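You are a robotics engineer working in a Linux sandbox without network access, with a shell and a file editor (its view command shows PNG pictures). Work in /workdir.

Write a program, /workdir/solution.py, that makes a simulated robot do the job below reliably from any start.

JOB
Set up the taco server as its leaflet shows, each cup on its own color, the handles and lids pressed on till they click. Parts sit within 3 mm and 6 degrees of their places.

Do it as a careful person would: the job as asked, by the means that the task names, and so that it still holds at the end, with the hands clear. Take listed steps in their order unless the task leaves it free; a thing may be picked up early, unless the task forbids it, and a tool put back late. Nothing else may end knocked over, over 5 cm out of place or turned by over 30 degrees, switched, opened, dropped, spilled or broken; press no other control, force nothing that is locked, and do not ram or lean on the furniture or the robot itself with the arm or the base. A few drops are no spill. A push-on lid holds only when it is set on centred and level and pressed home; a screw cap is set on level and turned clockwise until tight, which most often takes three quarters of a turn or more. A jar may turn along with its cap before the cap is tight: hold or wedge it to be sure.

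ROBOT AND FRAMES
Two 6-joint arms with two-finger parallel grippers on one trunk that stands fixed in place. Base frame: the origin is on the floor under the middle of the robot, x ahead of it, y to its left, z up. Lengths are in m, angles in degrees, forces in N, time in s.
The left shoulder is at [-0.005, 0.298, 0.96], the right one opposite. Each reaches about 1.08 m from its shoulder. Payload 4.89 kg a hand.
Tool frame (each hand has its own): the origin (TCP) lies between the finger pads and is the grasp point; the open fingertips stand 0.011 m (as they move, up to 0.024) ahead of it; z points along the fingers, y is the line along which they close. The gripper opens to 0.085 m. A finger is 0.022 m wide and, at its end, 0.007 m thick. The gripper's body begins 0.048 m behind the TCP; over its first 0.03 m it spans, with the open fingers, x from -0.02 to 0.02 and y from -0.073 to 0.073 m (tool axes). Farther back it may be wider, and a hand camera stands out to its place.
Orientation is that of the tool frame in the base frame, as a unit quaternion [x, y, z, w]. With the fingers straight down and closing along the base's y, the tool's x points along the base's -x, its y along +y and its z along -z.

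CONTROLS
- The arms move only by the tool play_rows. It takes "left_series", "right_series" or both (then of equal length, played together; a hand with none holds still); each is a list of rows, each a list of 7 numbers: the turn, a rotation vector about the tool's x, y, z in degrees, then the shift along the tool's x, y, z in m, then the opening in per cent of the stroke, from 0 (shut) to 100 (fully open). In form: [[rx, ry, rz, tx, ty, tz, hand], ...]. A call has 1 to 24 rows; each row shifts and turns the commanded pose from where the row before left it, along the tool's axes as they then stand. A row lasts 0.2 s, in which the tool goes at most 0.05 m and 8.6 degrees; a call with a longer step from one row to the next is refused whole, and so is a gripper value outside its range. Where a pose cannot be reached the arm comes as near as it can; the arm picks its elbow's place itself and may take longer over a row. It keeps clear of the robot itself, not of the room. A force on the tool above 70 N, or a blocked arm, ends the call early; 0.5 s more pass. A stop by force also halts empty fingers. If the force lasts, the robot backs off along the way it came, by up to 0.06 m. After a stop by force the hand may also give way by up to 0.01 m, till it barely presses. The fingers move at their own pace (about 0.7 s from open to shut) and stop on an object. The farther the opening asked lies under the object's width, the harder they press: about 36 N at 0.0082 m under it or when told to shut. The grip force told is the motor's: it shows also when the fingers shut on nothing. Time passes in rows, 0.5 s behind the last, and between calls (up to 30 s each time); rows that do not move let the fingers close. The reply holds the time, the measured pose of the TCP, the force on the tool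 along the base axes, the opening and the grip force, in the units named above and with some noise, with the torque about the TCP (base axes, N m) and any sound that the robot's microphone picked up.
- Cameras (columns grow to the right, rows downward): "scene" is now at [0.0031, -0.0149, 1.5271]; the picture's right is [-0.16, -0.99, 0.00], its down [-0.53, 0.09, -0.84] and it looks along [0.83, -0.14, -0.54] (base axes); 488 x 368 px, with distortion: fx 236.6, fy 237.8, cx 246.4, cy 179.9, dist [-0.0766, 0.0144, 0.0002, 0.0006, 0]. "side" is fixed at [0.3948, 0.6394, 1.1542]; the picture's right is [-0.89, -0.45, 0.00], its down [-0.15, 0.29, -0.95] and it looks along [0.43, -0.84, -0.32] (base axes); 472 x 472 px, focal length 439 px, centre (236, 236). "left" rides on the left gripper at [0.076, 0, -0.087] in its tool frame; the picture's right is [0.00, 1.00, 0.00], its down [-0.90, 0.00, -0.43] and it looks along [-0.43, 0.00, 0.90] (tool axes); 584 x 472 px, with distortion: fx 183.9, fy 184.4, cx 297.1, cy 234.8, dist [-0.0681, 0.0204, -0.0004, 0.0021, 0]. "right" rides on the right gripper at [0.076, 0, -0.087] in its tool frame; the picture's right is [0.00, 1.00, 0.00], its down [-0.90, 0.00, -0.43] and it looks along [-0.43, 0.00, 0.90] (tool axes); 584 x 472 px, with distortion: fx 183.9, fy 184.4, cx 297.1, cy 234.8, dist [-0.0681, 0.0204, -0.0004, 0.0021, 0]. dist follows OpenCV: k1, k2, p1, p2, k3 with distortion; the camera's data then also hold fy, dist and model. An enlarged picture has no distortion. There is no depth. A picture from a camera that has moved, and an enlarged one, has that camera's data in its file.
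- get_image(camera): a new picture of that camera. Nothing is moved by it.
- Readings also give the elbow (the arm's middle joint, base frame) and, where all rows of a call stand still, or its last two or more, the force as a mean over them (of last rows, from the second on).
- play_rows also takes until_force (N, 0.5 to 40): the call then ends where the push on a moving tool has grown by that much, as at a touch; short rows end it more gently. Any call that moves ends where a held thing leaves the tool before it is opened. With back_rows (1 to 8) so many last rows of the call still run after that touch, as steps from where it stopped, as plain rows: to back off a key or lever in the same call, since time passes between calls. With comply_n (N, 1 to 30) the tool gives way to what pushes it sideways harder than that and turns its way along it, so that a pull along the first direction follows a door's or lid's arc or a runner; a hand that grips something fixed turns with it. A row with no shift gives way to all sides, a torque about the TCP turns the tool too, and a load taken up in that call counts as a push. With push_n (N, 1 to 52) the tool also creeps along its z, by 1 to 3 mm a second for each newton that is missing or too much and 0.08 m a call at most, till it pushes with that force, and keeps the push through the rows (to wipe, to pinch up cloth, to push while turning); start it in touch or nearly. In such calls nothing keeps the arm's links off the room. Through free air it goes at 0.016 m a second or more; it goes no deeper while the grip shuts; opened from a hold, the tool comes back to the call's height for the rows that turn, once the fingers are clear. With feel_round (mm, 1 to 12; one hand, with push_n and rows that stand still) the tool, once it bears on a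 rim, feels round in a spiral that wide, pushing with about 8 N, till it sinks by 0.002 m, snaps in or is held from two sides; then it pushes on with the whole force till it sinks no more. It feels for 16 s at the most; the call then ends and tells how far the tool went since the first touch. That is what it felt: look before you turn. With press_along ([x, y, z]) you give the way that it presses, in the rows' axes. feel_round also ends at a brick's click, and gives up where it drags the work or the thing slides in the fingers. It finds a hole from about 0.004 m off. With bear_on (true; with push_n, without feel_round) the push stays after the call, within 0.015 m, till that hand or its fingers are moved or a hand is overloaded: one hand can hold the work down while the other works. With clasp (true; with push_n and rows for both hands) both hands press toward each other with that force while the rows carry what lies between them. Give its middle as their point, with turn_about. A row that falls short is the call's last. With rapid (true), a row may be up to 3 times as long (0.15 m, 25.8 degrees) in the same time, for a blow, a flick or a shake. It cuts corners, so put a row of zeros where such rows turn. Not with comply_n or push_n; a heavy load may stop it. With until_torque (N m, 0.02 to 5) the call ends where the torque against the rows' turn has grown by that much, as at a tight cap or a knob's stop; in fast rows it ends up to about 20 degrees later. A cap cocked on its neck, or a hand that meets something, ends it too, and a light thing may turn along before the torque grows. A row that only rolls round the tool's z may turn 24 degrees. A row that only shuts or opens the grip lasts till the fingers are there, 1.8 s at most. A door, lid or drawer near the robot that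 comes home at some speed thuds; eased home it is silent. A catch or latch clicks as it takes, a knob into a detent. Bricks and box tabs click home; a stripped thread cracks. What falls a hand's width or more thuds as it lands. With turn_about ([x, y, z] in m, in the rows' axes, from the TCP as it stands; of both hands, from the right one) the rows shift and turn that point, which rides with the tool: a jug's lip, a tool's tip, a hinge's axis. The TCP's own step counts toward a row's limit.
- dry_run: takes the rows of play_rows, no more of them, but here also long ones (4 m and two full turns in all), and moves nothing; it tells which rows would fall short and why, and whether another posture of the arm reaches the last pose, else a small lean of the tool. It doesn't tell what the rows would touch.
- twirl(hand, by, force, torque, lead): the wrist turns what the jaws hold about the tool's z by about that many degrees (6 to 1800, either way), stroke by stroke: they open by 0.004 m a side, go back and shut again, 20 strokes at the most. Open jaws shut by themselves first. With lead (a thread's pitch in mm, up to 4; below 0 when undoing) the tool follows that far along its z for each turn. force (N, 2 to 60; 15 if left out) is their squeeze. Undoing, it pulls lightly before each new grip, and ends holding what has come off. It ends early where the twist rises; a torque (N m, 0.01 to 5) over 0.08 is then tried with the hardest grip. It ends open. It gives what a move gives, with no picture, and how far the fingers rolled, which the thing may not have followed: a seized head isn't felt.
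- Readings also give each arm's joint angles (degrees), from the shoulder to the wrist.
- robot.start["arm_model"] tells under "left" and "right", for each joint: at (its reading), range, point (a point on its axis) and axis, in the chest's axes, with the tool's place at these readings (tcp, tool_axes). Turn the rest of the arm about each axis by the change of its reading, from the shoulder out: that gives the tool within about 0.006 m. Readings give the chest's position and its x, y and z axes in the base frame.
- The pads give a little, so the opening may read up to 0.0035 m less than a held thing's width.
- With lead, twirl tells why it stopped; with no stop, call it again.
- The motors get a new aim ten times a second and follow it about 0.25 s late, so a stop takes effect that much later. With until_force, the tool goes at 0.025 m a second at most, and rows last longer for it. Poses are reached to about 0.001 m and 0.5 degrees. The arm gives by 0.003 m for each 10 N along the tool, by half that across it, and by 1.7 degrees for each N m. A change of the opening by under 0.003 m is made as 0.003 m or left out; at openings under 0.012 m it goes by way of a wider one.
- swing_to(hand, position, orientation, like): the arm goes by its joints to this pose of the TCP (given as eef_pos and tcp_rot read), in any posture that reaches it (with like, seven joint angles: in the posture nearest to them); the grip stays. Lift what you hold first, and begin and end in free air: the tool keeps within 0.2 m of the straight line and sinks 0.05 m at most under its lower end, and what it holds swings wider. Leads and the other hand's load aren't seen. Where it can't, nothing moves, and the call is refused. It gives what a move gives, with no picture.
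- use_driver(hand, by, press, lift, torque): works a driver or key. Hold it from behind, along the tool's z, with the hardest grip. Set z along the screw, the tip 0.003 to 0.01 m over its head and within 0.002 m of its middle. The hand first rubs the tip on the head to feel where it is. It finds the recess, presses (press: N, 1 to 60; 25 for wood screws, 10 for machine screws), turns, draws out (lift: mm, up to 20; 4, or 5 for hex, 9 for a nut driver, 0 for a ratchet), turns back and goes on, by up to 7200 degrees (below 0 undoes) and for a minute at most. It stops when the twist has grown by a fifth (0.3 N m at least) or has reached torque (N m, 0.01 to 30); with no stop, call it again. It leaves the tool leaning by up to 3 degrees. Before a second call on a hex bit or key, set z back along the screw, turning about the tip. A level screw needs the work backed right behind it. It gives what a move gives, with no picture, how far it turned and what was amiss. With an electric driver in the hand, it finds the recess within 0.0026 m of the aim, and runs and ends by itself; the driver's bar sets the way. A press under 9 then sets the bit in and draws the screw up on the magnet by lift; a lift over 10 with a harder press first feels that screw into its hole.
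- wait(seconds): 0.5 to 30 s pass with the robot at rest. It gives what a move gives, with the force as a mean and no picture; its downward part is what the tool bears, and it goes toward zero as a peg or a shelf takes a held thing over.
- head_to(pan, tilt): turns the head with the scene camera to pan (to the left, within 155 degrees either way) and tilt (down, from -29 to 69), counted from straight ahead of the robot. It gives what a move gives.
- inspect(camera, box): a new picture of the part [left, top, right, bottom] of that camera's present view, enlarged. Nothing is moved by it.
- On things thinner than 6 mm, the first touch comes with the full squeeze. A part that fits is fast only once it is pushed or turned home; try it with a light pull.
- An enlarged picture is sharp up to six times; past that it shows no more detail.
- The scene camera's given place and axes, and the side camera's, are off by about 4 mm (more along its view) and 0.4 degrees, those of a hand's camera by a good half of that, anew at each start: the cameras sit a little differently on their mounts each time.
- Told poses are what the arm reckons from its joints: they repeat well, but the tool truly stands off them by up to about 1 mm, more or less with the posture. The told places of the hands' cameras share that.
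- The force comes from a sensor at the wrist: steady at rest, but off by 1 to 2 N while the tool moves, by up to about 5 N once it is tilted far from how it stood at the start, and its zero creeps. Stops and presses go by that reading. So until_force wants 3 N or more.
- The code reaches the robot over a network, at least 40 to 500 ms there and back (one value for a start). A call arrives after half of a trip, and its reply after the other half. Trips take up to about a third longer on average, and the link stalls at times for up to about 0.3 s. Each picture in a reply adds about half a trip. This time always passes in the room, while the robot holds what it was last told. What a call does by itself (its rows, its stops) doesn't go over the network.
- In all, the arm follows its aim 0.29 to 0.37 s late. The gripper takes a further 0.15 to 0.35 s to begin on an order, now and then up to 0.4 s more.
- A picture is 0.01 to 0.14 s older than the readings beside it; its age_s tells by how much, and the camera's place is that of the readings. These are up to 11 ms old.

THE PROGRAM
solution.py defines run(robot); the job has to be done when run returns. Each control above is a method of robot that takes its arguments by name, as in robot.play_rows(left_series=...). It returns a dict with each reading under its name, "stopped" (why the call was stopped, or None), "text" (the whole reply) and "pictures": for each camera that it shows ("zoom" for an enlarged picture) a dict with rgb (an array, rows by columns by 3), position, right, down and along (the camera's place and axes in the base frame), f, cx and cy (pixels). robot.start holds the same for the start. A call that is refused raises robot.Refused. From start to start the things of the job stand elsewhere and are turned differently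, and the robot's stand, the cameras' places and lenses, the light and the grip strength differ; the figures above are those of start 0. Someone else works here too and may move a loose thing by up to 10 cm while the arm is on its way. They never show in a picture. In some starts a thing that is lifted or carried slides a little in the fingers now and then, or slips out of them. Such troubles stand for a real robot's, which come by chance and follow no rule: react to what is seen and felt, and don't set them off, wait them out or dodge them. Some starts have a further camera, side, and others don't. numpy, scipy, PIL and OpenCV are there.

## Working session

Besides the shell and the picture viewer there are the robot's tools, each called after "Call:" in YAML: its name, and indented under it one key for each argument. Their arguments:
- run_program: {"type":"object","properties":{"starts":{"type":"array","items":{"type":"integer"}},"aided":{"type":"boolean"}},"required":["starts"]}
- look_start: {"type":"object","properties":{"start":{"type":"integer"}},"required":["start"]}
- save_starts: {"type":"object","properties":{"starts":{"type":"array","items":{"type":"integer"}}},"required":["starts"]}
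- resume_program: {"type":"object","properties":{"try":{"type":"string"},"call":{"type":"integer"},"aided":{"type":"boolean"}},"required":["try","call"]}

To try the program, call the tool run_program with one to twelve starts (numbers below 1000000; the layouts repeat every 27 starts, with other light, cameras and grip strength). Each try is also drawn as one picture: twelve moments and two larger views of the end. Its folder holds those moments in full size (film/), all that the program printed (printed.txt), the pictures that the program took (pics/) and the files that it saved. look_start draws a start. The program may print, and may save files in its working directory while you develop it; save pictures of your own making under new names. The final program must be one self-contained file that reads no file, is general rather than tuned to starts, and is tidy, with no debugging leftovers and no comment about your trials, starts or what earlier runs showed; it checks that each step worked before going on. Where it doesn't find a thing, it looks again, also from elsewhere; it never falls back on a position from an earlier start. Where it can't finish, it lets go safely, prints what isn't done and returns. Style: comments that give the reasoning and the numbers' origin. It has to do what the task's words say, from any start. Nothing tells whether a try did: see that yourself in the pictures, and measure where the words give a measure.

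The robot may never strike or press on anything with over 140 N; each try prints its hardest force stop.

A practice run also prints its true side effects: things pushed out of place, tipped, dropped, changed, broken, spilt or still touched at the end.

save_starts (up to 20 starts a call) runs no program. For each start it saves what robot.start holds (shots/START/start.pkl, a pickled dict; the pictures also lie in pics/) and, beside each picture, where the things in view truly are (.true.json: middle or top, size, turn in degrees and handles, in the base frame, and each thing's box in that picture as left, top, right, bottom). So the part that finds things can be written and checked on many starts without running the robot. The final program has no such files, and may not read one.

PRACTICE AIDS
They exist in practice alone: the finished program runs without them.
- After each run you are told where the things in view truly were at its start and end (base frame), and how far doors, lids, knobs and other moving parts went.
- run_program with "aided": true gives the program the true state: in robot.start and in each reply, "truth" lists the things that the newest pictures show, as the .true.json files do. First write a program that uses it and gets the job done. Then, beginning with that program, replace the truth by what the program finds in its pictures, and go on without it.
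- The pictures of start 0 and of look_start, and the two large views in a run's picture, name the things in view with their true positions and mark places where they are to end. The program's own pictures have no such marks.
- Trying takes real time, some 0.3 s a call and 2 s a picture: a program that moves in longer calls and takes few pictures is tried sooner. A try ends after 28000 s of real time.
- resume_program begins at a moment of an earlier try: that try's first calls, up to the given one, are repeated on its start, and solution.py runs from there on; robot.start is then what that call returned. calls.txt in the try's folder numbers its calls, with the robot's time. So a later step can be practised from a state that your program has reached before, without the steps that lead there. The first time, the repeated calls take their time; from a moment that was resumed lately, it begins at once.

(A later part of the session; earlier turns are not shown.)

```bash
cd /workdir && cat src/k_job.py
```

```text
# --------------------------------------------------------------------------
# The job
# --------------------------------------------------------------------------

class Job:
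    PATIENCE = 10  # setbacks at one place
    PRESSES = (15, 25, 35, 45, 52)  # newtons; a push fit takes up to 45

    def __init__(self, robot):
        self.rig = Rig(robot)
        self.room = Room(self.rig)
        self.survey = Survey(self.room)
        self.steps = seats_in_order()
        self.due = []       # the seats of the steps that have been begun
        self.hand = None    # the handling that is under way
        self.upset = False  # has something gone wrong since the last look round?

    def handle(self, part, arm=None):
        """Put an arm to work on a part, with the other arm out of its way."""
        arm = arm or self.rig.arms[0]
        self.survey.park(self.rig.other(arm))
        if not arm.camera.trued:
            self.survey.true_up(arm.camera)
        self.hand = Handling(self.survey, arm, part)
        return self.hand

    def plan(self, seat, parts):
        """One of the parts and its next move: into the seat or, failing that, to a handier place."""
        planners = [Planner(self.room, part, seat) for part in parts]
        for move in (Planner.direct, Planner.staged, Planner.pushed):
            plans = list(filter(all, zip(planners, map(move, planners))))
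            if plans:  # the most awkward part goes first, while there is most room on the base
                planner, transfer = max(plans, key=lambda plan: plan[1].cost)
                return planner.part, (planner.is_doubtful(transfer.grip) and planner.pushed()) or transfer
        return None

    def make_room(self, parts):
        """A seated fellow that hems in one of the parts, and the move that takes it away."""
        pairs = [(norm(seat.part.middle - part.middle), seat) for part in parts for seat in self.due
                 if seat.part and seat.shape is part.shape and not seat.locked]
        for distance, seat in sorted(pairs, key=lambda pair: pair[0]):
            transfer = distance < 0.1 and Planner(self.room, seat.part, seat).staged()
            if transfer:
                return seat.vacate(), transfer
        return None

    def choose(self, seat, parts):
        """The next move toward filling the seat. Fallen parts go first: they may be in the way."""
        fallen = [part for part in parts if part.astray or self.room.is_on_base(part.middle)]
        choice = (self.plan(seat, fallen) or self.make_room(fallen)
                  or self.plan(seat, [part for part in parts if part not in fallen]))
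        if choice:
            return choice
        for part in parts:
            self.survey.miss(part)
        raise Lost(f'no {seat.shape.name} is in sight and in reach')

    def make_move(self, seat, part, transfer):
        """Carry out one move. Tells whether the part is now in the seat, the right way round."""
        hand, base = self.handle(part, transfer.arm), self.room.base
        last_move = seat.holds(transfer.goal @ shift(-seat.short * seat.outward), base)
        seat.failed_grips.append(transfer.grip)  # until it has proved itself
        if transfer.grip.width:
            hand.take(transfer.grip)
            if self.room.is_on_base(place_of(transfer.goal)):
                self.rig.clicked = False
                hand.insert(seat, transfer.goal)
                seat.clicked, seat.adopted, part.astray = self.rig.clicked, False, False
            else:
                hand.lay_down(transfer.goal)
            hand.let_go()
            seat.failed_grips.pop()
        else:
            hand.push_aside(transfer.grip, transfer.goal)
        if part.astray:
            self.survey.trace(part)
        return last_move

    def bring(self, seat):
        """Fetch a part and put it into the seat, unless one has fallen into it."""
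        room = self.room
        parts = [part for part in room.parts if part.shape is seat.shape and not part.seated]
        for part in parts:
            if not seat.adopted and part.astray and seat.holds(part.pose, room.base, seat.snap):
                self.handle(part).hover()
                seat.adopted = True
                return part
        part, transfer = self.choose(seat, parts)
        if part.shape is DIVIDER and part.pose[2, 2] > 0.9:
            self.handle(part).look_from_the_side()
            part, transfer = self.choose(seat, [part])
        for _ in range(5):
            if self.make_move(seat, part, transfer):
                return part
            parts = [each for each in parts if each is part or each.astray]
            part, transfer = self.choose(seat, parts)
        raise Setback(f'no grip serves for the {part.shape.name}')

    def is_home(self, seat, views):
        """Measure a seat's part in some views, and compare with its place."""
        part = seat.part
        fit = best_fit(part.shape, part.pose, views, (3 * MM, 3 * MM, 3 * MM, 2, 2, 2),
                       (1 * MM, 1 * MM, 0.7 * MM, 0.5, 0.5, 0.5), self.room.screens(but=part))
        if fit.seen > 15:
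            if fit.score < 0.25:
                raise Setback(f'the {part.shape.name} is not in its place')
            part.pose = fit.pose
        return seat.holds(part.pose, self.room.base)

    def check(self, seat):
        """Is the part at its place, as seen from where the hand is now?"""
        return self.is_home(seat, self.survey.views_on_base(self.hand.arm, seat.part.surround(0.05)))

    def finish(self, seat):
        """Bring a part that has entered its seat all the way home. Tells whether it is."""
        shape, hand = seat.shape, self.hand
        home = self.check(seat)
        if seat.snap:
            home = seat.clicked = seat.clicked or hand.press(self.PRESSES)
        elif not home and shape is ROD:
            hand.shove(seat)
            home = self.check(seat)
        elif not home and shape in (DIVIDER, SPOON):
            hand.press(self.PRESSES[:1])
            home = self.check(seat)
        return home

    def install(self, seat):
        if seat.part:
            self.handle(seat.part).hover()
        else:
            seat.part = self.bring(seat)
            seat.part.seated, seat.part.astray = True, False
        seat.done = self.finish(seat)
        if not seat.done:
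            raise Setback(f'the {seat.shape.name} does not sit right')

    def reopen(self, seat, reason):
        """Note a setback at a seat. A part in it is looked at from all sides, and taken out if need be."""
        print(f'Trying again: {reason}.')
        self.upset, seat.done = True, seat.clicked
        seat.setbacks += 1
        if seat.part and not seat.locked and seat.setbacks < self.PATIENCE:
            seat.vacate().astray = True

    def review(self):
        """Look whether later work has moved any part off its place."""
        room, arm = self.room, self.handle(self.room.base).arm
        room.travel(arm, room.lookout(arm, room.base.middle, 0.28))
        views = self.survey.views_on_base(arm, room.base.surround(0.04))
        fallen = [(part.pose, part.shape.solids) for part in room.parts if part.astray]
        for seat in filter(lambda seat: seat.done, self.due):
            # What has clicked stays put, a lid hides its cup's rim, and a fallen part misleads the fit.
            steady = seat.locked and seat.shape not in (DIVIDER, ROD)
            if not steady and not sunk_share(seat.part.cloud()[:, :3], fallen, 5 * MM):
                try:
                    if not self.is_home(seat, views):
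                        raise Setback(f'the {seat.shape.name} has shifted')
                except Setback as setback:
                    self.reopen(seat, setback)

    def look_round(self, setbacks):
        """Bring the room's model up to date after a setback."""
        for part in [part for part in self.room.parts if part.astray]:
            self.survey.trace(part)
        if self.survey.stale:
            self.survey.take_stock((0.03, -0.03, 0)[setbacks % 3])  # from other places each time
        self.upset = False
        self.review()

    def open_seats(self):
        return [seat for seat in self.due if not seat.done and seat.setbacks < self.PATIENCE]

    def assemble(self):
        self.survey.begin()
        self.survey.take_stock()
        for step in self.steps:
            self.due += step
            while self.open_seats():
                seat = self.open_seats()[0]
                try:
                    if self.upset:
                        self.look_round(seat.setbacks)
                    else:
                        self.install(seat)
                        if not self.open_seats():
                            self.review()
                except (Setback, self.rig.robot.Refused) as setback:
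                    self.survey.stale |= isinstance(setback, Lost)
                    self.reopen(seat, setback)
                    self.free_hand()
            if not all(seat.part for seat in self.due):
                raise Setback('a step cannot be finished')

    def free_hand(self):
        if self.hand and self.hand.arm.held:
            self.hand.empty()

    def withdraw(self):
        self.free_hand()
        for arm in self.rig.arms:
            self.survey.park(arm)
```

```bash
cd /workdir && cat src/g_survey.py src/d_search.py
```

```text
# --------------------------------------------------------------------------
# Looking over the table
# --------------------------------------------------------------------------

# Large parts come first: each one that is found hides false matches of the smaller ones.
KIT = {BOARD: 1, DIVIDER: 4, SHELL: 3, SPOON: 3, **dict.fromkeys(CUPS.values(), 1),
       ROD: 1, HANDLE: 2, LID: 3}
# From here neither arm hides the table from the head's camera.
PARKED = {'right': (0.32, -0.5, 1.0), 'left': (0.45, 0.5, 1.05)}


class Survey:
    """Keeps the room's model up to date."""

    def __init__(self, room):
        self.room, self.rig = room, room.rig
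        self.stale = True  # is a new look over the table due?
        self.mirages = []  # (shape, place) of sightings that a close look did not bear out
        self.missed = set()  # the shapes of which a part went missing: it may have tumbled

    def park(self, arm):
        if norm(place_of(arm.pose) - PARKED[arm.side]) > 0.02:
            self.room.travel(arm, shift(PARKED[arm.side]) @ DOWN)

    def begin(self):
        """Find the table, the leaflets and the base, and true up the cameras on the base."""
        room, head = self.room, self.rig.head
        for arm in self.rig.arms[::-1]:
            arm.move(shift(PARKED[arm.side]) @ DOWN, ROW_SHIFT)
        for y in (-0.3, 0.0, -0.6, 0.3):
            self.rig.face(np.array([0.8, y, room.height]))
            wide = head.view(lattice((0.5, 1.4), (y - 0.8, y + 0.8), [room.height]))
            room.find_edges(wide)
            guesses = candidates(BASE, BASE.rests, [wide], room.cells[room.top], (), 6 * MM)
            if any(self.seek_base(place_of(guess)) for guess in distinct(guesses, BASE, 2)):
                break
        else:
            raise Setback('the base is not in sight')
        self.note_leaflets(wide)
        self.measure_base(self.rig.arms[0])
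        self.true_up(head)
        wide.pose = wide.pose @ head.error
        room.find_edges(wide)
        self.note_leaflets(wide)
        self.measure_front(self.rig.arms[0])

    def measure_front(self, arm):
        """Measure the table's front edge from above: the head takes its face for more table."""
        room = self.room
        edge, views = room.front @ shift(carry(inv(room.front), -0.1 * Y) * Y + 0.01 * X), []
        for end in EDGE.bounds:
            room.travel(arm, room.lookout(arm, carry(edge, end / 2 + 0.08 * X), 0.3))
            views.append(arm.camera.view(carry(edge, [0 * end, end])))
        edge = home_in(EDGE, edge[None], views, (0.01, 0, 0, 0, 0, 0.5))
        fit = Fit(EDGE, edge, views, (0.01, 1e-5, 1e-5, 1e-3, 1e-3, 1))
        if fit.score > 0.5:
            room.put_front(place_of(fit.pose), swing(fit.pose, X))

    def note_leaflets(self, view):
        room = self.room
        fits = find(LEAFLET, [view], room.cells[room.top], 2)[:2]
        room.parts = [room.base] + [Part(LEAFLET, fit.pose) for fit in fits]

    def seek_base(self, near):
        """Look for the base with the head's camera, round a place."""
        room = self.room
        view = self.rig.head.view(near + lattice((-0.2, 0.2), (-0.27, 0.27), [0]))
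        places = room.cells[room.top & (norm(room.cells - near) < 0.15)]
        fits = find(room.landmark, [view], places, 1, hints=[room.base.pose] if room.base else ())
        if not fits or fits[0].score < 0.3:
            return False
        x, y, _ = place_of(fits[0].pose)
        level = shift((x, y, room.height)) @ turn(Z, heading(swing(fits[0].pose, X))) @ BASE.rests[0]
        room.base = room.base or Part(BASE, level)
        room.put_base(level)
        return True

    def measure_base(self, arm):
        """Measure how the hand's camera sits, and with it the base and the table's height."""
        room, views = self.room, []
        for spin, lean in ((0, (0, -25)), (0, (0, 0)), (150, (15, 0)), (-150, (-15, 0))):
            toward = swing(turn(np.r_[lean, 0]), -Z)
            room.travel(arm, room.lookout(arm, room.base.middle, 0.25, toward, (spin,)))
            views.append(arm.camera.view(room.base.surround(0.015)))
        pose = home_in(BASE, room.base.pose[None], views, (0.01, 0.01, 0.01, 0, 0, 1))
        arm.camera.error, pose = mount_error(views, pose)
        arm.camera.trued = True
        room.put_base(pose)
        room.height = pose[2, 3] - BASE_THICK * MM

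    def true_up(self, camera):
        """Measure how a camera sits, from one view of the base, whose pose is known."""
        room = self.room
        if camera.arm:
            room.travel(camera.arm, room.lookout(camera.arm, room.base.middle, 0.3))
        view = camera.view(room.base.surround(0.02))
        told = view.pose
        camera.trued = self.align(view, (4 * MM, 4 * MM, 8 * MM, 0.4, 0.4, 0.4))
        camera.error = inv(told) @ view.pose

    def align(self, view, slack):
        """Correct the pose of a view so that it shows the base where it is."""
        shape, base = self.room.landmark, self.room.base.pose
        screens = self.room.screens(but=self.room.base)
        seen = home_in(shape, base[None], [view], (*[2 * slack[0]] * 3, 0, 0, slack[5]))
        fit = Fit(shape, seen, [view], slack, view.pose, screens=screens, expected=base)
        if fit.score > 0.4:
            view.pose = base @ inv(fit.pose) @ view.pose
        return fit.score > 0.4

    def views_on_base(self, arm, points):
        """Views of some points from a hand and from the head, with the base measured anew."""
        room = self.room
        near, far = arm.camera.view(points), self.rig.head.view(points)
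        fit = best_fit(room.landmark, room.base.pose, [near], (4 * MM, 4 * MM, 0, 0, 0, 1),
                       (1 * MM, 1 * MM, 0.5 * MM, 0.05, 0.05, 0.2), room.screens(but=room.base),
                       shift(points.mean(0)))
        if fit.score < 0.4:
            raise Lost('the base is not where it was')
        room.put_base(fit.pose)
        return [near, far] if self.align(far, (1 * MM, 1 * MM, 1e-5, 1e-3, 1e-3, 0.05)) else [near]

    def take_stock(self, stagger=0.0):
        """Find all loose parts, in views from the head and from above. They lie round the base."""
        room, arm = self.room, self.rig.arms[0]
        for each in self.rig.arms:
            self.park(each)
        if len(room.parts) > 3:
            self.seek_base(room.base.middle)
        cells = room.cells[room.top]
        front, right = cells.min(0)[:2]
        bounds = np.linspace(right, room.base.middle[1] + 0.55 + abs(stagger), 5)
        tiles = [lattice(front + np.array(xs), ys, (room.height, room.height + 0.06))
                 for i, ys in enumerate(zip(bounds - 0.02, bounds[1:] + 0.02))
                 for xs in ((0, 0.32), (0.27, 0.59))[::(-1) ** i]]
        views = [self.rig.head.view(tile) for tile in tiles]
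        for tile in tiles:
            middle = tile.mean(0)
            room.travel(arm, room.lookout(arm, middle + (stagger, stagger, 0), 0.3))
            views.append(arm.camera.view(middle + lattice((-0.16, 0.16), (-0.18, 0.18), [0])))
        self.sort_out(views)
        self.stale = False

    def sort_out(self, views):
        room, hints = self.room, {}
        room.parts = [part for part in room.parts
                      if part.seated or part.astray or part.shape in (BASE, LEAFLET)]
        fresh = room.parts
        on_base = room.distance_from([room.base]) < 6 * MM
        places = room.cells + Z * BASE_THICK * MM * on_base[..., None]
        for shape, count in KIT.items():
            for view in views:
                view.block([(part.pose, part.shape.solids) for part in fresh])
            count -= sum(part.shape is shape for part in room.parts)
            possible = room.top & (~on_base | (shape in self.missed))
            fits = count and find(shape, views, places[possible], count, room.parts,
                                  hints.get(shape, ()), shape in self.missed)
            fresh = [Part(shape, fit.pose) for fit in sorted(fits or (), key=self.doubt)[:count]]
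            room.parts = room.parts + fresh
            if shape is BOARD and fresh:
                hints = {shape: fresh[0].pose @ poses for shape, poses in ON_THE_BOARD.items()}
        room.find_clutter(views)

    def views_round(self, points, distance, sides):
        """Views of some points from the head, and from the right hand on so many sides."""
        room, arm, views = self.room, self.rig.arms[0], []
        self.park(self.rig.other(arm))
        for toward in unit(circle(-Z, 0.5, sides)[1:]):
            room.travel(arm, room.lookout(arm, points.mean(0), distance, toward))
            views.append(arm.camera.view(points))
        views.append(self.rig.head.view(points))
        for view in views:
            view.block(room.screens())
        return views

    def trace(self, part):
        """Find out how a part lies that has fallen, looking ever farther round where it fell."""
        room, shape, last, near = self.room, part.shape, part.pose, part.middle * (1, 1, 0)
        room.parts.remove(part)
        self.missed.add(shape)
        screens = room.screens()
        # It may have dropped into a hole of the base or of the board, but it is none of its fellows.
        fellow = [shape.bounds + [[-4 * MM], [4 * MM]]]
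        solids = [(other.pose, fellow if other.shape is shape else other.shape.solids)
                  for other in room.parts if other.shape not in (BASE, BOARD)]
        for scatter in (0.03, 0.05, 0.08):
            wide = 0.05 + 3 * scatter
            views = self.views_round(near + lattice((-wide, wide), (-wide, wide), [room.height + 0.02]),
                                     0.25, 5)
            for view, other in itertools.product(views, room.parts):
                view.explain(other.shape, other.pose)
            fits = find_anyhow(shape, views, last, room.height, scatter, screens, solids)
            if fits:
                part.pose = min(fits, key=self.doubt).pose
                fit = self.close_look(part)
                if fit.score > 0.3:
                    part.pose = fit.pose
                    room.parts.append(part)
                    return
                self.mirages.append((shape, part.middle))
        raise Lost(f'the fallen {shape.name} is not in sight')

    def close_look(self, part):
        """Fit a fallen part in views from three sides. If it may as well be lying flat, it is."""
        room, shape = self.room, part.shape
        views = self.views_round(part.surround(0.01), 0.22, 3)
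        free = free_fit(shape, part.pose, views, room.screens())
        floor = room.height + BASE_THICK * MM * room.is_on_base(part.middle)
        flat = free_fit(shape, shape.toppled(free.pose, floor), views, room.screens(),
                        (3 * MM, 3 * MM, 0.1 * MM, 0.1, 0.1, 5))
        return flat if flat.score > 0.9 * free.score else free

    def miss(self, part):
        """Note that a part is not as it was seen. If that happens again, it may be leaning there."""
        part.astray |= part.shape in self.missed
        self.missed.add(part.shape)
        self.mirages.append((part.shape, part.middle))

    def doubt(self, fit):
        middle = carry(fit.pose, fit.shape.middle)
        failures = sum(shape is fit.shape and norm(place - middle) < 0.015 for shape, place in self.mirages)
        return -fit.score * 0.5 ** failures


# --------------------------------------------------------------------------
# Finding parts in pictures
# --------------------------------------------------------------------------

def colour_share(colour, points, views):
    """For each of many sets of points, the share that has the colour where it is in sight."""
    right, seen = np.zeros((2, len(points)))
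    middles = points.mean(1)
    for view in views:
        near = view.contains(view.pixels(middles))
        if near.any():
            shown, index = view.spot(carry(inv(view.pose), points[near].reshape(-1, 3)))
            seen[near] += shown.reshape(near.sum(), -1).mean(1)
            right[near] += (shown & view.colours[colour][index]).reshape(near.sum(), -1).mean(1)
    # What is barely in sight is not confirmed.
    return right / np.maximum(seen, 0.7 * min(len(views), 2))


def colour_match(shape, poses, views):
    """For each of many poses, how well the views confirm the part's colours, from 0 to 1."""
    match, upturned = np.ones(len(poses)), poses[:, 2, 2] < 0
    for colour, points in shape.patches.items():
        for these, shown in ((~upturned, colour), (upturned, shape.upturned.get(colour, colour))):
            match[these] *= colour_share(shown, carry(poses[these], points), views)
    return match ** (1 / len(shape.patches))


def edge_match(shape, poses, views, tolerance, samples=60):
    """For each of many poses, the share of the wire model that lies near a matching edge."""
    wire = shape.wire[np.linspace(0, len(shape.wire) - 1, samples).astype(int)]
    hits, seen = np.zeros((2, len(poses)))
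    middles = carry(poses, shape.middle)
    for view in views:
        near = view.contains(view.pixels(middles))
        if not near.any():
            continue
        points, side, facing = outline(wire, inv(view.pose) @ poses[near])
        shown, index = view.spot(points)
        shown &= facing
        sector = np.rint(heading(side) / 360 * View.DIRECTIONS).astype(int)
        rising, falling = [view.edge_distance[((sector + k) % View.DIRECTIONS, *index)]
                           for k in (0, View.DIRECTIONS // 2)]
        distance = np.minimum(np.where(wire[:, 14] > 0, 255, rising),
                              np.where(wire[:, 14] < 0, 255, falling))
        spread = np.maximum(tolerance * view.f / np.maximum(points[..., 2], 0.01), 1)
        hits[near] += (shown * np.exp(-0.5 * (distance / spread) ** 2)).sum(-1)
        seen[near] += np.maximum(shown.sum(-1), 0.2 * samples)  # hiding the part bears out nothing
    return hits / (seen + 0.2 * samples)


def home_in(shape, poses, views, spread, axes=None, tries=400):
    """The best match near some poses, by ever narrower scatters round the best so far.

    spread holds six widths (three shifts, three turns) along the given axes.
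    """
    chance = np.random.default_rng(0)
    axes = shift(carry(poses[0], shape.middle)) if axes is None else axes
    spread = np.asarray(spread, float)
    width = max(spread[:3].max(), np.radians(spread[3:].max()) * shape.radius)
    for share in (1, 0.6, 0.35, 0.2):
        scatter = axes @ motion(chance.normal(size=(tries, 6)) * spread * share) @ inv(axes)
        poses = np.concatenate([poses, scatter @ poses[chance.integers(len(poses), size=tries)]])
        match = edge_match(shape, poses, views, max(0.5 * width * share, 0.8 * MM))
        poses = poses[np.argsort(-match)[:tries // 40]]
    return poses[0]


def best_fit(shape, pose, views, spread, slack, screens, axes=None, lead=0.12):
    """Fit a part at the expected pose and, in case it has shifted, at the best match near it.

    The latter always gains a little by chance, so its score has to have a lead.
    """
    for view in views:
        view.unblock()
        view.block(screens)
    expected = Fit(shape, pose, views, slack, axes, 1.5 * MM, screens)
    found = home_in(shape, pose[None], views, spread, axes)
    if shape.round_about is not None:  # no picture tells its turn about its own axis
        axis = np.eye(3)[shape.round_about]
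        found = moved_to(turn_onto(swing(pose, axis), swing(found, axis)) @ pose, place_of(found))
    shifted = Fit(shape, found, views, np.maximum(spread, slack), axes, 1.5 * MM, screens, pose)
    return shifted if shifted.score > expected.score + lead else expected


def slid_home(shape, pose, views):
    """A long part's sides match wherever it lies along them: find where its ends match too."""
    length = np.eye(3)[np.argmax(np.diff(shape.bounds, axis=0)[0, :2])]
    poses = pose @ shift(span(0.5 * shape.radius, 0.5 * MM)[:, None] * length)
    return poses[np.argmax(edge_match(shape, poses, views, 1 * MM, len(shape.wire)))]


def distinct(poses, shape, count):
    """The first few of the poses, leaving out those close to an earlier one."""
    ends = carry(poses, corners_of([shape.bounds]) if shape.round_about != 2 else [shape.middle])
    chosen, left = [], np.ones(len(poses), bool)
    while left.any() and len(chosen) < count:
        chosen.append(np.argmax(left))
        apart = norm(ends[:, :, None] - ends[chosen[-1]]).min(-1).max(-1)
        left &= apart > max(14 * MM, 0.2 * shape.radius)
    return poses[chosen]


def sunk_share(points, others, margin=-1 * MM):
    """For each set of points, the share that lies inside the boxes of other parts."""
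    inside = np.zeros(points.shape[:-1], bool)
    for pose, boxes in others:
        local = carry(inv(pose), points.reshape(-1, 3)).reshape(points.shape)
        for low, high in boxes:
            inside |= ((local > low - margin) & (local < high + margin)).all(-1)
    return inside.mean(-1)


def ranked(shape, poses, views, tolerance, samples, kept):
    """So many of the poses as match best in colours and edges, the best first."""
    match = np.zeros(len(poses))
    for batch in np.array_split(np.arange(len(poses)), len(poses) // 10000 + 1):  # to save memory
        colours = colour_match(shape, poses[batch], views)
        batch, colours = batch[colours > 0.6], colours[colours > 0.6]
        match[batch] = colours * edge_match(shape, poses[batch], views, tolerance, samples)
    return poses[np.argsort(-match)[:min(kept, np.count_nonzero(match))]]


def candidates(shape, rests, views, places, others, tolerance):
    """Poses in which the part may be resting at one of the places, the likeliest first."""
    yaws = np.arange(0, 360 / len(shape.alike) / len(shape.twins) if len(rests) == 1 else 360,
                     min(np.degrees(2.5 * tolerance / shape.radius), 20))
    yaws = yaws[:1] if shape.round_about == 2 and len(rests) == 1 else yaws
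    colour, (anchor, *_) = next(iter(shape.patches.items()))
    poses = []
    for rest in rests:
        over = carry(rest, anchor)
        seeds = places + over * Z
        shown = shape.upturned.get(colour, colour) if rest[2, 2] < 0 else colour
        seeds = seeds[colour_share(shown, seeds[:, None], views) > 0.55]
        seeds = seeds[sunk_share(seeds[:, None], others) == 0]
        seeds = shift(np.random.default_rng(0).permutation(seeds)[:250000 // len(yaws)])
        poses.append((seeds[:, None] @ turn(Z, yaws) @ shift(-over) @ rest).reshape(-1, 4, 4))
    poses = np.concatenate(poses)
    for samples, kept in ((20, 3000), (70, 1000)):
        poses = ranked(shape, poses, views, tolerance, samples, kept)
    return poses[sunk_share(carry(poses, shape.wire[::4, :3]), others) < 0.2]


def free_fit(shape, pose, views, screens, slack=(3 * MM, 3 * MM, 3 * MM, 6, 6, 6)):
    """Fit a part either way round. It counts for less without its colours, or if mostly hidden."""
    fit = max((Fit(shape, pose @ twin, views, slack, reach=2 * MM, screens=screens)
               for twin in shape.twins), key=lambda fit: fit.score)
    in_sight = np.any([trace.shown for trace in fit.traces], 0).mean()
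    fit.score *= colour_match(shape, fit.pose[None], views)[0] * min(in_sight / 0.5, 1)
    return fit


def find(shape, views, places, count, known=(), hints=(), tumbled=False):
    """Fits of such parts but the known ones, resting at the places or as hinted, the clearest first."""
    others = [(part.pose, part.shape.solids) for part in known]
    tolerance = max(3 * MM, 0.03 * shape.radius)  # about half the step between the poses tried
    rests = shape.rests + shape.tumbles * tumbled
    poses = distinct(candidates(shape, rests, views, places, others, tolerance), shape, 2 * count + 8)
    spread = [tolerance, tolerance, 0, 0, 0, np.degrees(tolerance / shape.radius)]
    slack = [tolerance, tolerance, 0.3 * MM, 0.5, 0.5, 5]
    fits = []
    for i, pose in enumerate([*hints, *poses]):
        near = [view for view in views if view.contains(view.pixels(carry(pose, shape.middle)))]
        pose = home_in(shape, pose[None], near, spread, tries=160) if i >= len(hints) else pose
        fit = Fit(shape, pose, near, slack, reach=0.6 * tolerance, screens=others)
        if fit.score < 0.2:
            continue
        fit = free_fit(shape, slid_home(shape, fit.pose, near), near, others, slack)
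        fit.score *= 1.4 if i < len(hints) else 1
        fits.append(fit)
    found = []
    for fit in sorted(fits, key=lambda fit: -fit.score):
        taken = [(other.pose, [shape.bounds]) for other in (*known, *found) if other.shape is shape]
        if sunk_share(carry(fit.pose, shape.wire[:, :3]), taken, shape.elbow_room) < 0.25:
            found.append(fit)
    return found


def landings(shape, last, floor, scatter, chance, count=200000):
    """Poses at random in which a part may have landed that fell from the last pose.

    Most often it stays upright or tips over one of its own axes, on the table or on the base.
    """
    def any_of(choices):
        return np.array(choices)[chance.integers(len(choices), size=count)]

    tipped = last @ turn(any_of([X, Y, Y]), chance.normal(0, any_of([0, 60, 60, 60])))
    resting = turn(Z, chance.uniform(0, 360, count)) @ any_of(shape.rests + shape.tumbles)
    poses = np.where(any_of([0, 1])[:, None, None], tipped, resting)
    poses = turn(chance.normal(size=(count, 3)), any_of([3, 10, 40])) @ poses
    middles = carry(last, shape.middle) + chance.normal(0, scatter * any_of([0.3, 1, 1]), (3, count)).T
    middles[:, 2] = floor + any_of([0] * 8 + [BASE_THICK] * 8 + [*range(0, 60, 5)]) * MM
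    middles[:, 2] -= (poses[:, 2, :3] @ (shape.wire[::4, :3] - shape.middle).T).min(1)
    return moved_to(poses, middles - swing(poses, shape.middle))


def place_in_kind(kinds):
    """For each row, how many equal rows come before it."""
    counts = defaultdict(itertools.count)
    return np.array([next(counts[kind.tobytes()]) for kind in np.rint(kinds).astype(int)], int)


def find_anyhow(shape, views, last, floor, scatter, screens, solids):
    """Fits of a part that has fallen, and may lie or lean in any way outside the solids.

    A crowd of poses breeds its best matches. Each kind of pose gets one place in it,
    and each spot on the table a fifth of them at most, so that no false match takes over.
    """
    chance = np.random.default_rng(0)
    poses = np.concatenate([[last], landings(shape, last, floor, scatter, chance)])
    half, axes = shape.bounds[1] - shape.middle, np.eye(3)
    spread = np.r_[[0.7] * 3, np.degrees(1 / norm(np.cross(axes, half)))]
    if shape.round_about is not None:
        axes = np.outer((1, -1), axes[shape.round_about])
    marks = shape.middle + half * axes
    for step, kept in zip(np.geomspace(6 * MM, 1 * MM, 8), np.geomspace(600, 40, 8).astype(int)):
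        poses = ranked(shape, poses, views, step, 40, 5000)
        poses = poses[sunk_share(carry(poses, shape.wire[::2, :3]), solids, 1 * MM) < 0.4]
        poses = poses[place_in_kind(carry(poses, marks) / (2 * step)) == 0]
        best = poses[place_in_kind(carry(poses, shape.middle)[:, :2] / 0.04) < kept / 5][:kept]
        changes = motion(chance.normal(size=(30, kept, 6)) * spread * step)[:, :len(best)]
        poses = np.concatenate([best, *(best @ shift(shape.middle) @ changes @ shift(-shape.middle))])
    return [free_fit(shape, pose, views, screens) for pose in [*best[:3], *distinct(best, shape, 8)]]
```

```bash
cd /workdir && cat src/h_grips.py src/i_seats.py
```

```text
# --------------------------------------------------------------------------
# Ways to hold the parts, and the choice among them
# --------------------------------------------------------------------------

# The tool's pose in the part's frame, the part's width there, and how much it is to be avoided.
Grip = namedtuple('Grip', 'pose width cost')
# One arm takes a part with one grip and brings it to the goal, a pose of the part.
# With a grip of no width, it pushes the part there with its shut fingertips.
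Transfer = namedtuple('Transfer', 'arm grip goal cost')
STAND_OFF = 0.05  # the hand comes and goes along its fingers, from this far off
LIFT = 0.025      # enough to draw any part out of its holder
HOVER = 0.012     # the gap under a held part while it is measured over its place
TILTS = span(45, 7.5)


def pinches(point, across, inward, width, bite, tilts=TILTS, cost=0):
    """Grips that close along across on a point, and reach past it by bite along inward (mm).

    The hand may tilt about the line of closing; the point then lies toward the pads' corner.
    """
    for tilt, spin in itertools.product(tilts, (1, -1)):
        along = swing(turn(across, tilt), inward)
        to_corner = -np.sign(tilt) * np.cross(across, along)
        aside = min(abs(tilt) / 45, 1) * max(PAD_HALF_WIDTH - 0.7 * bite * MM, 0)
        behind = (bite * MM - (PAD_HALF_WIDTH - aside) * (to_corner @ inward)) / (along @ inward)
        tcp = np.multiply(point, MM) - aside * to_corner + (behind - tip_ahead(width * MM)) * along
        yield Grip(frame(tcp, spin * np.cross(across, along), spin * across, along),
                   width * MM, cost + abs(tilt) ** 2 / 50)


def between_pads(body, tip, inset=0.0):
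    """Those of some points that lie between pads which reach to tip, all in the tool's axes."""
    return body[(np.abs(body[:, 0] - tip[0]) < PAD_HALF_WIDTH - inset) & (body[:, 2] < tip[2] - inset)]


def grip_on(body, tip):
    """The middle and the width of what such pads pinch, and how far from opposite they bear on it.

    Gives nothing if they would only meet a slope.
    """
    points, core = between_pads(body, tip), between_pads(body, tip, 2.5 * MM)
    if len(core) < 4 or np.ptp(core[:, 1]) < max(np.ptp(points[:, 1]) - 1.2 * MM, 3 * MM):
        return None
    low, high = points[:, 1].min(), points[:, 1].max()
    one, other = points[points[:, 1] < low + 0.7 * MM], points[points[:, 1] > high - 0.7 * MM]
    askew = np.maximum(one.min(0) - other.max(0), other.min(0) - one.max(0)).clip(0)[::2]
    return (low + high) / 2, high - low, norm(askew) / (high - low)


def divider_grips():
    for y, bite in lattice((0, -45, 45), (18, 13, 8)):
        yield from pinches((0, y, 42), X, -Z, 6, bite, cost=abs(y) + 6 * (18 - bite))


def rod_grips():
    """The rod is held close to its knob. On the board only the pads' corners fit in there."""
    for roll in (0, 7.5):
        _, across, up = turn(X, roll)[:3, :3].T
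        yield from pinches((-15.5, 0, 0), across, -up, 6, 3.8, (0, -36, -45))


def handle_grips():
    bar, both_legs = (0, 0, HANDLE_BAR), 2 * HANDLE_LEG + 9.8
    for roll in TILTS:
        across, _, up = turn(Y, roll)[:3, :3].T
        yield from pinches(bar, across, -up, 9.8, 9, TILTS[::2], roll ** 2 / 50)
    yield from pinches((0, 0, 22), Y, -Z, both_legs, 14, cost=15)
    # A lying handle is taken aslant by its legs, so that a quarter turn stands it up.
    # A steeper grip only serves to lay it down where there is more room.
    for flip in HANDLE.alike:
        down = -(HANDLE.rests[-1] @ flip)[2, :3]
        tilts = np.r_[TILTS, np.sign(down[0]) * np.array([51, 57])]
        yield from pinches((0, 0, 17), Y, down, both_legs, 5, tilts)
        for y in (0, -12, 12):
            yield from pinches((0, y, HANDLE_BAR), np.cross(down, Y), down, 9.8, 4, cost=20 + abs(y))
        for side in (1, -1):
            yield from pinches((0, side * HANDLE_LEG, 17), Y, down, 9.8, 5, tilts, 50)
            yield from pinches((0, side * 27.5, 29.5), unit(np.cross(down, (0, side, -1))), down,
                               13, 4.5, (-50, -40, -30, 30, 40, 50), 80)  # across the bend


def cup_grips():
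    """The cup is widest in its top 10 mm. Taken from below, it can be turned onto its side."""
    yield from pinches((0, 0, CUP_HEIGHT), Y, -Z, 54, 16, span(55, 11))
    yield from pinches((0, 0, CUP_HEIGHT - 10), Y, Z, 54, 6, (-55, -45, 45, 55))


def lid_grips():
    yield from pinches((0, 0, LID_KNOB_TOP), Y, -Z, 17.5, 11, span(55, 11))
    yield from pinches((0, 0, 2), Y, Z, 60, 8, (-62, -55, -45, 45, 55, 62))  # by the rim, to turn it over


def spoon_grips():
    yield from pinches((0, 0, 93), Y, -Z, 4.4, 24)
    for across, bite in itertools.product(swing(turn(Z, np.arange(0, 360, 15)), X), (4, 2.5)):
        yield from pinches((0, 0, 53), across, np.cross(across, Z), 8, bite, (40, 50, 58), 120 / bite)


def shell_grips():
    top = (0, 0, SHELL_HEIGHT)
    for roll in (0, 8, -8):  # less than its walls lean out by, so the pads still meet the rims
        across, _, up = turn(Y, roll)[:3, :3].T
        yield from pinches(top, across, -up, 34.3 * up[2], 11, span(60, 7.5), 10 * abs(roll))
    # Between two other shells there is room for the pads, but not for their carriers.
    yield from pinches(top, X, -Z, 34.3, 6.5, cost=25)
    # To reach far out, the hand leans over so much that one fingertip meets a wall.
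    for roll in (22, -22):
        across, _, up = turn(Y, roll)[:3, :3].T
        for grip in pinches(top, across, -up, 35, 12, span(30, 15), 150):
            y = between_pads(carry(inv(grip.pose), SHELL.body), tip_ahead(grip.width) * Z)[:, 1]
            yield Grip(grip.pose @ shift((y.min() + y.max()) / 2 * Y), np.ptp(y), grip.cost)


def round_grips(shape, grips):
    """The grips from all round a round part."""
    grips = list(grips)
    return [grip._replace(pose=spin @ grip.pose) for spin in shape.alike for grip in grips]


GRIPS = {
    DIVIDER: list(divider_grips()),
    ROD: round_grips(ROD, rod_grips()),
    HANDLE: list(handle_grips()),
    LID: round_grips(LID, lid_grips()),
    SPOON: list(spoon_grips()),
    SHELL: list(shell_grips()),
    **{cup: round_grips(cup, cup_grips()) for cup in CUPS.values()},
}


def makeshift_grips(part):
    """Grips from above on a part that lies anyhow. They do for moving it to a handier place."""
    body = carry(part.pose, part.shape.body) - part.middle
    axes = part.pose[:3, :3].T
    ways = np.vstack([axes, axes * (1, 1, 0), np.cross(axes, Z)])
    ways = unit(ways[(norm(ways) > 0.3) & (np.abs(ways[:, 2]) < 0.7)])
    ways = ways[~np.triu(np.abs(ways @ ways.T) > 0.998, 1).any(0)]  # each of them once
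    for across, tilt in itertools.product(ways, span(40, 20)):
        along = swing(turn(across, tilt), unit(across[2] * across - Z))
        axes = frame(part.middle, np.cross(across, along), across, along)
        local = body @ axes[:3, :3]
        for x in span(part.shape.radius, 8 * MM):
            under = local[np.abs(local[:, 0] - x) < PAD_HALF_WIDTH]
            for bite in np.r_[4:9, 10:32:2] * MM if len(under) else ():
                depth = under[:, 2].min() + bite
                y, width, askew = grip_on(under, (x, 0, depth)) or (0, STROKE, 1)
                if width > STROKE - 4 * MM or askew > 0.6 or (part.shape.brittle and width < 12 * MM):
                    continue  # rubber holds up to 30 degrees askew; a thin thing gets the full squeeze
                tool = shift((x, y, depth - tip_ahead(width)))
                if gap_to(np.c_[local, 0 * local[:, 0]], tool, hand_boxes(width + 3 * MM), MM) > 0:
                    cost = 100 + 150 * askew + abs(x) / MM + tilt ** 2 / 50 + 0.2 / bite
                    for spin in (0, 180):
                        yield Grip(inv(part.pose) @ axes @ tool @ turn(Z, spin), width, cost)


def fingertip_poses():
    """Tool poses in which the lowest edge of the shut fingertips lies at the origin."""
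    corners = lattice((-PAD_HALF_WIDTH, PAD_HALF_WIDTH), (-6.5 * MM, 6.5 * MM), [tip_ahead(0)])
    for tilt, axis, yaw in itertools.product((0, 20, -20, 40, -40), (X, Y), range(0, 360, 30)):
        tool = turn(Z, yaw) @ DOWN @ turn(axis, tilt)
        tips = swing(tool, corners)
        yield moved_to(tool, -tips[tips[:, 2] < tips[:, 2].min() + MM].mean(0))


class Planner:
    """Chooses the arm and the grip that bring a part to its seat, or a step nearer to that."""

    # The gap left on either side of the part as the fingers pass it, and what a tight one costs.
    GAPS = ((6 * MM, 0), (4 * MM, 8), (2.5 * MM, 20), (1.5 * MM, 45))

    def __init__(self, room, part, seat=None):
        self.room, self.part, self.seat = room, part, seat
        self.cloud = room.obstacles(but=part)
        room.map_roof()

    def opening(self, tool, width):
        """The widest opening with which the hand comes and goes there, and its cost."""
        cloud = self.cloud[norm(self.cloud[:, :3] - place_of(tool)) < 0.25]

        def clear(back, opening):
            gap = 0.7 * MM + 0.05 * back
            return self.room.clearance(tool @ shift(-back * Z), opening, cloud, gap) >= gap

        for gap, cost in self.GAPS if clear(0, width) else ():
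            opening = np.clip(width + 2 * gap, 12 * MM, STROKE)  # the jaws overshoot smaller ones
            if all(clear(back, opening) for back in np.linspace(0, STAND_OFF, 4)):
                return opening, cost
        return None, np.inf

    def strain(self, arm, tools, outward):
        """The arm's strain on its way to the tool poses and off along outward."""
        stops = np.array([tools, tools @ shift(-STAND_OFF * Z), shift(outward) @ tools])
        return np.where(self.room.allows(arm, stops), arm.posture(stops)[2], np.inf).max(0)

    def screening(self, arm, tools, point):
        """By how many millimetres, up to 20, the arm comes too near the head's sight of a point."""
        centres, radii = arm.spheres(tools)
        beside = norm(np.cross(centres - point, unit(place_of(self.room.rig.head.mount) - point)))
        return np.clip(20 - (beside - radii).min(-1) / MM, 0, 20)

    def price(self, grip):
        """A grip that has failed is tried less gladly, and so is any that closes the same way."""
        alike = [other for other in self.seat.failed_grips if abs(other.width - grip.width) < 2 * MM
                 and abs(other.pose[:3, 1] @ grip.pose[:3, 1]) > 0.95]
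        return grip.cost + 15 * sum(1 + np.allclose(grip.pose, other.pose, atol=5e-3) for other in alike)

    def transfer(self, grips, start, goal, outward=LIFT * Z, spins=()):
        """The best transfer from one pose to another, which is entered against outward."""
        alike = self.part.shape.alike
        goals = goal @ np.array([*alike, *spins])
        poses = np.array([grip.pose for grip in grips])
        takes, leaves = start @ poses, goals @ poses[:, None]
        prices = [self.price(grip) for grip in grips]
        over_goal = carry(goal, self.part.shape.middle) + outward
        # The right arm has all of the base in easy reach, and its camera is trued up already.
        costs = np.array([
            (self.strain(arm, takes, LIFT * Z) + prices)[:, None]
            + self.strain(arm, leaves, outward) + 40 * (arm.side == 'left')
            + 0.5 * self.screening(arm, shift(outward) @ leaves, over_goal)
            + 0.02 * (np.abs(arm.posture(takes)[1])[:, None] + np.abs(arm.posture(leaves)[1]))
            for arm in self.room.rig.arms])
        costs += 40 * (2 + takes[:, None, 2, 2] + leaves[..., 2, 2])  # upright is best
        costs[..., len(alike):] += 100  # it takes another grip to turn the part right
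        best, tightness = Transfer(None, None, None, np.inf), {}
        for a, g, k in zip(*np.unravel_index(np.argsort(costs, axis=None)[:1500], costs.shape)):
            if costs[a, g, k] >= best.cost:
                break
            if g not in tightness:
                tightness[g] = self.opening(takes[g], grips[g].width)[1]
            cost = costs[a, g, k] + tightness[g]
            if cost < best.cost:
                cost += self.opening(leaves[g, k], grips[g].width)[1]
            if cost < best.cost:
                best = Transfer(self.room.rig.arms[a], grips[g], goals[k], cost)
        return best if best.arm else None

    def direct(self, start=None):
        """The best transfer into the seat."""
        part, seat, base = self.part, self.seat, self.room.base.pose
        return self.transfer(GRIPS[part.shape], part.pose if start is None else start,
                             base @ shift(seat.short * seat.outward) @ seat.pose,
                             swing(base, seat.outward) * (seat.depth - seat.short + HOVER), part.shape.spins)

    def roomiest(self, spots, turns, free, needed):
        """For each turn of the part and each stretch of the table, the spot with most free cells round it."""
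        room, shape = self.room, self.part.shape
        others = [part for part in room.parts if part is not self.part]
        space = np.minimum(ndimage.distance_transform_edt(free) * CELL, room.distance_from(others))
        space[norm(room.cells - room.rig.arms[0].root) > 0.95] = 0
        stretches = np.floor(spots[:, 1, 3] / 0.1)
        for turned in turns:
            x, y, _ = carry(turned, shape.middle)
            poses = spots @ shift((-x, -y, 0)) @ shape.grounded(turned, 0)
            margins = space[room.cell_of(carry(poses, shape.wire[::3, :3]))].min(1)
            for stretch in np.unique(stretches[margins > needed]):
                yield poses[np.argmax(margins * (stretches == stretch))]

    def on_bare_table(self, rest):
        """Poses on bare table in which the part is turned as in a rest, but for its heading."""
        room = self.room
        own = room.bare & (room.cells[..., 1] < room.base.middle[1] + 0.35)  # this kit's end of the table
        spots = shift(room.cells[::5, ::5][own[::5, ::5]])
        return self.roomiest(spots, turn(Z, np.arange(0, 360, 45)) @ rest, room.bare, 0.025)

    def over_the_edge(self, rest):
        """Poses in which the part juts out over the table's front, so that a finger gets under it."""
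        room = self.room
        spots = room.front @ shift(lattice([8 * MM], span(0.8, 0.02), [0]))
        return self.roomiest(spots, turn(Z, np.arange(0, 360, 90)) @ rest, room.bare | ~room.top, 0.01)

    def staged(self):
        """A transfer to a place on the table from which the part gets into its seat."""
        part, shape = self.part, self.part.shape
        grips = [grip for grip in (*GRIPS[shape], *makeshift_grips(part))
                 if self.opening(part.pose @ grip.pose, grip.width)[0]]
        into_the_open = None  # failing that, the next move is found more easily there
        # Set down just as it is turned now, the part will topple into the nearest of its rests.
        for places, turns in ((self.on_bare_table, shape.plain_rests), (self.on_bare_table, [part.pose]),
                              (self.over_the_edge, shape.plain_rests)) if grips else ():
            firsts = [self.transfer(grips, part.pose, pose) for each in turns for pose in places(each)]
            best, least = None, np.inf
            for first in sorted(filter(None, firsts), key=lambda transfer: transfer.cost):
                into_the_open = into_the_open or first
                second = first.cost < least and self.direct(shape.toppled(first.goal, self.room.height))
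                if second and first.cost + second.cost < least:
                    best, least = first, first.cost + second.cost
            if best:
                return best
        return into_the_open

    def is_doubtful(self, grip):
        """A fallen part is not measured well enough for a tight grip, or one has failed on it before."""
        tightness = self.opening(self.part.pose @ grip.pose, grip.width)[1]
        return self.part.astray and grip.width and (tightness > 10 or len(self.seat.failed_grips) > 1)

    def ways_out(self):
        """Level shifts that bring the part into the open without running into much, the best first."""
        part, room = self.part, self.room
        body = carry(part.pose, part.shape.body)[::len(part.shape.body) // 400 + 1]
        others = np.vstack([room.clutter[:, :3], *[carry(other.pose, other.shape.body)
                                                   for other in room.parts if other is not part]])
        others = KDTree(others[others[:, 2] > body[:, 2].min() + 2 * MM])
        lengthwise = heading(swing(part.pose, np.eye(3)[np.argmax(np.ptp(part.shape.bounds, axis=0))]))
        ways = []
        for way in swing(turn(Z, lengthwise + np.arange(0, 360, 15)), X):
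            shifts = np.arange(0, 0.07, 6 * MM)[:, None] * way
            gaps = others.query(body + shifts[:, None], distance_upper_bound=0.025)[0].clip(0, 0.025)
            rubbing = np.maximum.accumulate((gaps < 1.5 * MM).mean(1))
            gains = gaps.mean(1) - gaps[0].mean() - 0.2 * (rubbing - rubbing[0]) - 0.02 * norm(shifts)
            on_table = room.top[room.cell_of(body + 1.2 * shifts[:, None])].all(1)
            ways += [(gain, way) for gain, way in zip(gains * on_table, shifts) if gain > 2 * MM]
        return [way for _, way in sorted(ways, key=lambda entry: -entry[0])]

    def pushed(self):
        """A way to push a part that is hemmed in out into the open, from behind its middle."""
        part, room, arm = self.part, self.room, self.room.rig.arms[0]
        body = carry(part.pose, part.shape.body)
        body, foot = np.c_[body, 0 * body[:, 0]], np.r_[part.middle[:2], body[:, 2].min() + 2 * MM]
        cloud, fingers = self.cloud[norm(self.cloud[:, :3] - foot) < 0.3], hand_boxes(0.0)
        stand_offs = shift(np.linspace(0, -STAND_OFF, 4)[:, None] * Z)

        def clear(poses):
            return (all(room.clearance(pose, 0.0, cloud, 1 * MM) >= 1 * MM for pose in poses)
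                    and room.allows(arm, poses).all())

        @cache
        def starts(bearing):
            grips, axes = [], shift(foot) @ turn(Z, bearing)
            for tool, aside in itertools.product(fingertip_poses(), span(8 * MM, 8 * MM)):
                tool = axes @ shift(aside * Y) @ tool
                while gap_to(body, tool, fingers, 1 * MM) < 1 * MM:
                    tool = shift(swing(axes, -3 * MM * X)) @ tool
                if clear(tool @ stand_offs):
                    grips.append(Grip(inv(part.pose) @ tool, 0.0, 40 * (1 + tool[2, 2]) + abs(aside) / MM))
            return sorted(grips, key=self.price)

        for way in self.ways_out():
            for grip in starts(round(heading(way))):
                sweep = shift(np.linspace(way, 0.15 * way, 6)) @ part.pose @ grip.pose
                if clear(sweep) and clear(sweep[0] @ stand_offs):
                    return Transfer(arm, grip, shift(way) @ part.pose, grip.cost)
        return None


# --------------------------------------------------------------------------
# The places on the base
# --------------------------------------------------------------------------

class Seat:
    """A part's place in the base's frame. The part goes into it by depth, against outward."""

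    def __init__(self, shape, place, depth, outward=Z, short=0, snap=0):
        self.shape, self.pose = shape, shift(np.multiply(place, MM))
        self.depth, self.outward = depth * MM, outward
        self.short = short * MM  # the hand lets go this far before the end
        self.snap = snap * MM    # the last stretch, which takes a press
        self.keeper = None       # the seat whose part holds this one in
        self.part = None
        self.clicked = self.done = False
        self.adopted = False     # was its part last found in it, rather than put there?
        self.setbacks, self.failed_grips = 0, []

    @property
    def locked(self):
        return self.clicked or bool(self.keeper and self.keeper.part)

    def vacate(self):
        """Give up the part that is in this place."""
        part, self.part, self.done = self.part, None, False
        part.seated = False
        return part

    def holds(self, pose, base, raised=0.0):
        """Is a part with that pose at this place, or at most so far straight over it?"""
        shape, pose = self.shape, inv(base.pose @ self.pose) @ pose
        angle = min(norm(six_of(pose @ alike)[3:]) for alike in shape.alike)
        if shape.round_about is not None:
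            angle = np.degrees(np.arccos(min(pose[shape.round_about, shape.round_about], 1)))
        off = carry(pose, shape.middle) - shape.middle
        print('   misfit', shape.name, (off / MM).round(1), '%.1f' % angle, file=LOG)  # DEV
        # A little inside the 3 mm and 6 degrees that are asked for.
        return norm(off - np.clip(off[2], 0, raised) * Z) < 2.5 * MM and angle < 5


def seats_in_order():
    """All places, step by step as on the leaflet."""
    dividers = [Seat(DIVIDER, (x, 0, 0), 10) for x in SLOTS_X[::-1]]
    # The knob is heavy: let go of sooner, the rod would lever a divider out of its slot.
    rod = Seat(ROD, (SLOTS_X[-1] + 3, ROD_Y, ROD_Z), ROD_SHAFT, X, short=42)
    handles = [Seat(HANDLE, (x, 0, 0), HANDLE_PIN, snap=8) for x in (-HANDLE_X, HANDLE_X)]
    cups = [Seat(CUPS[colour], (WELL_X, y, -WELL_DEPTH), WELL_DEPTH) for colour, y in WELLS_Y.items()]
    lids = [Seat(LID, (WELL_X, y, CUP_HEIGHT - WELL_DEPTH - LID_SKIRT), LID_SKIRT, snap=4)
            for y in WELLS_Y.values()]
    spoons = [Seat(SPOON, (SPOON_X, y, -SPOON_DEPTH), SPOON_DEPTH) for y in WELLS_Y.values()]
    # The middle shell comes last, so that only one has to go in beside others.
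    bays = np.convolve(SLOTS_X, (0.5, 0.5), 'valid')[[0, 2, 1]]
    shells = [Seat(SHELL, (x, 0, 0), 30) for x in bays]
    for seat, keeper in (*zip(cups, lids), *itertools.product([*dividers, rod], [rod])):
        seat.keeper = keeper
    return [dividers, [rod], handles, cups, lids, spoons, shells]
```

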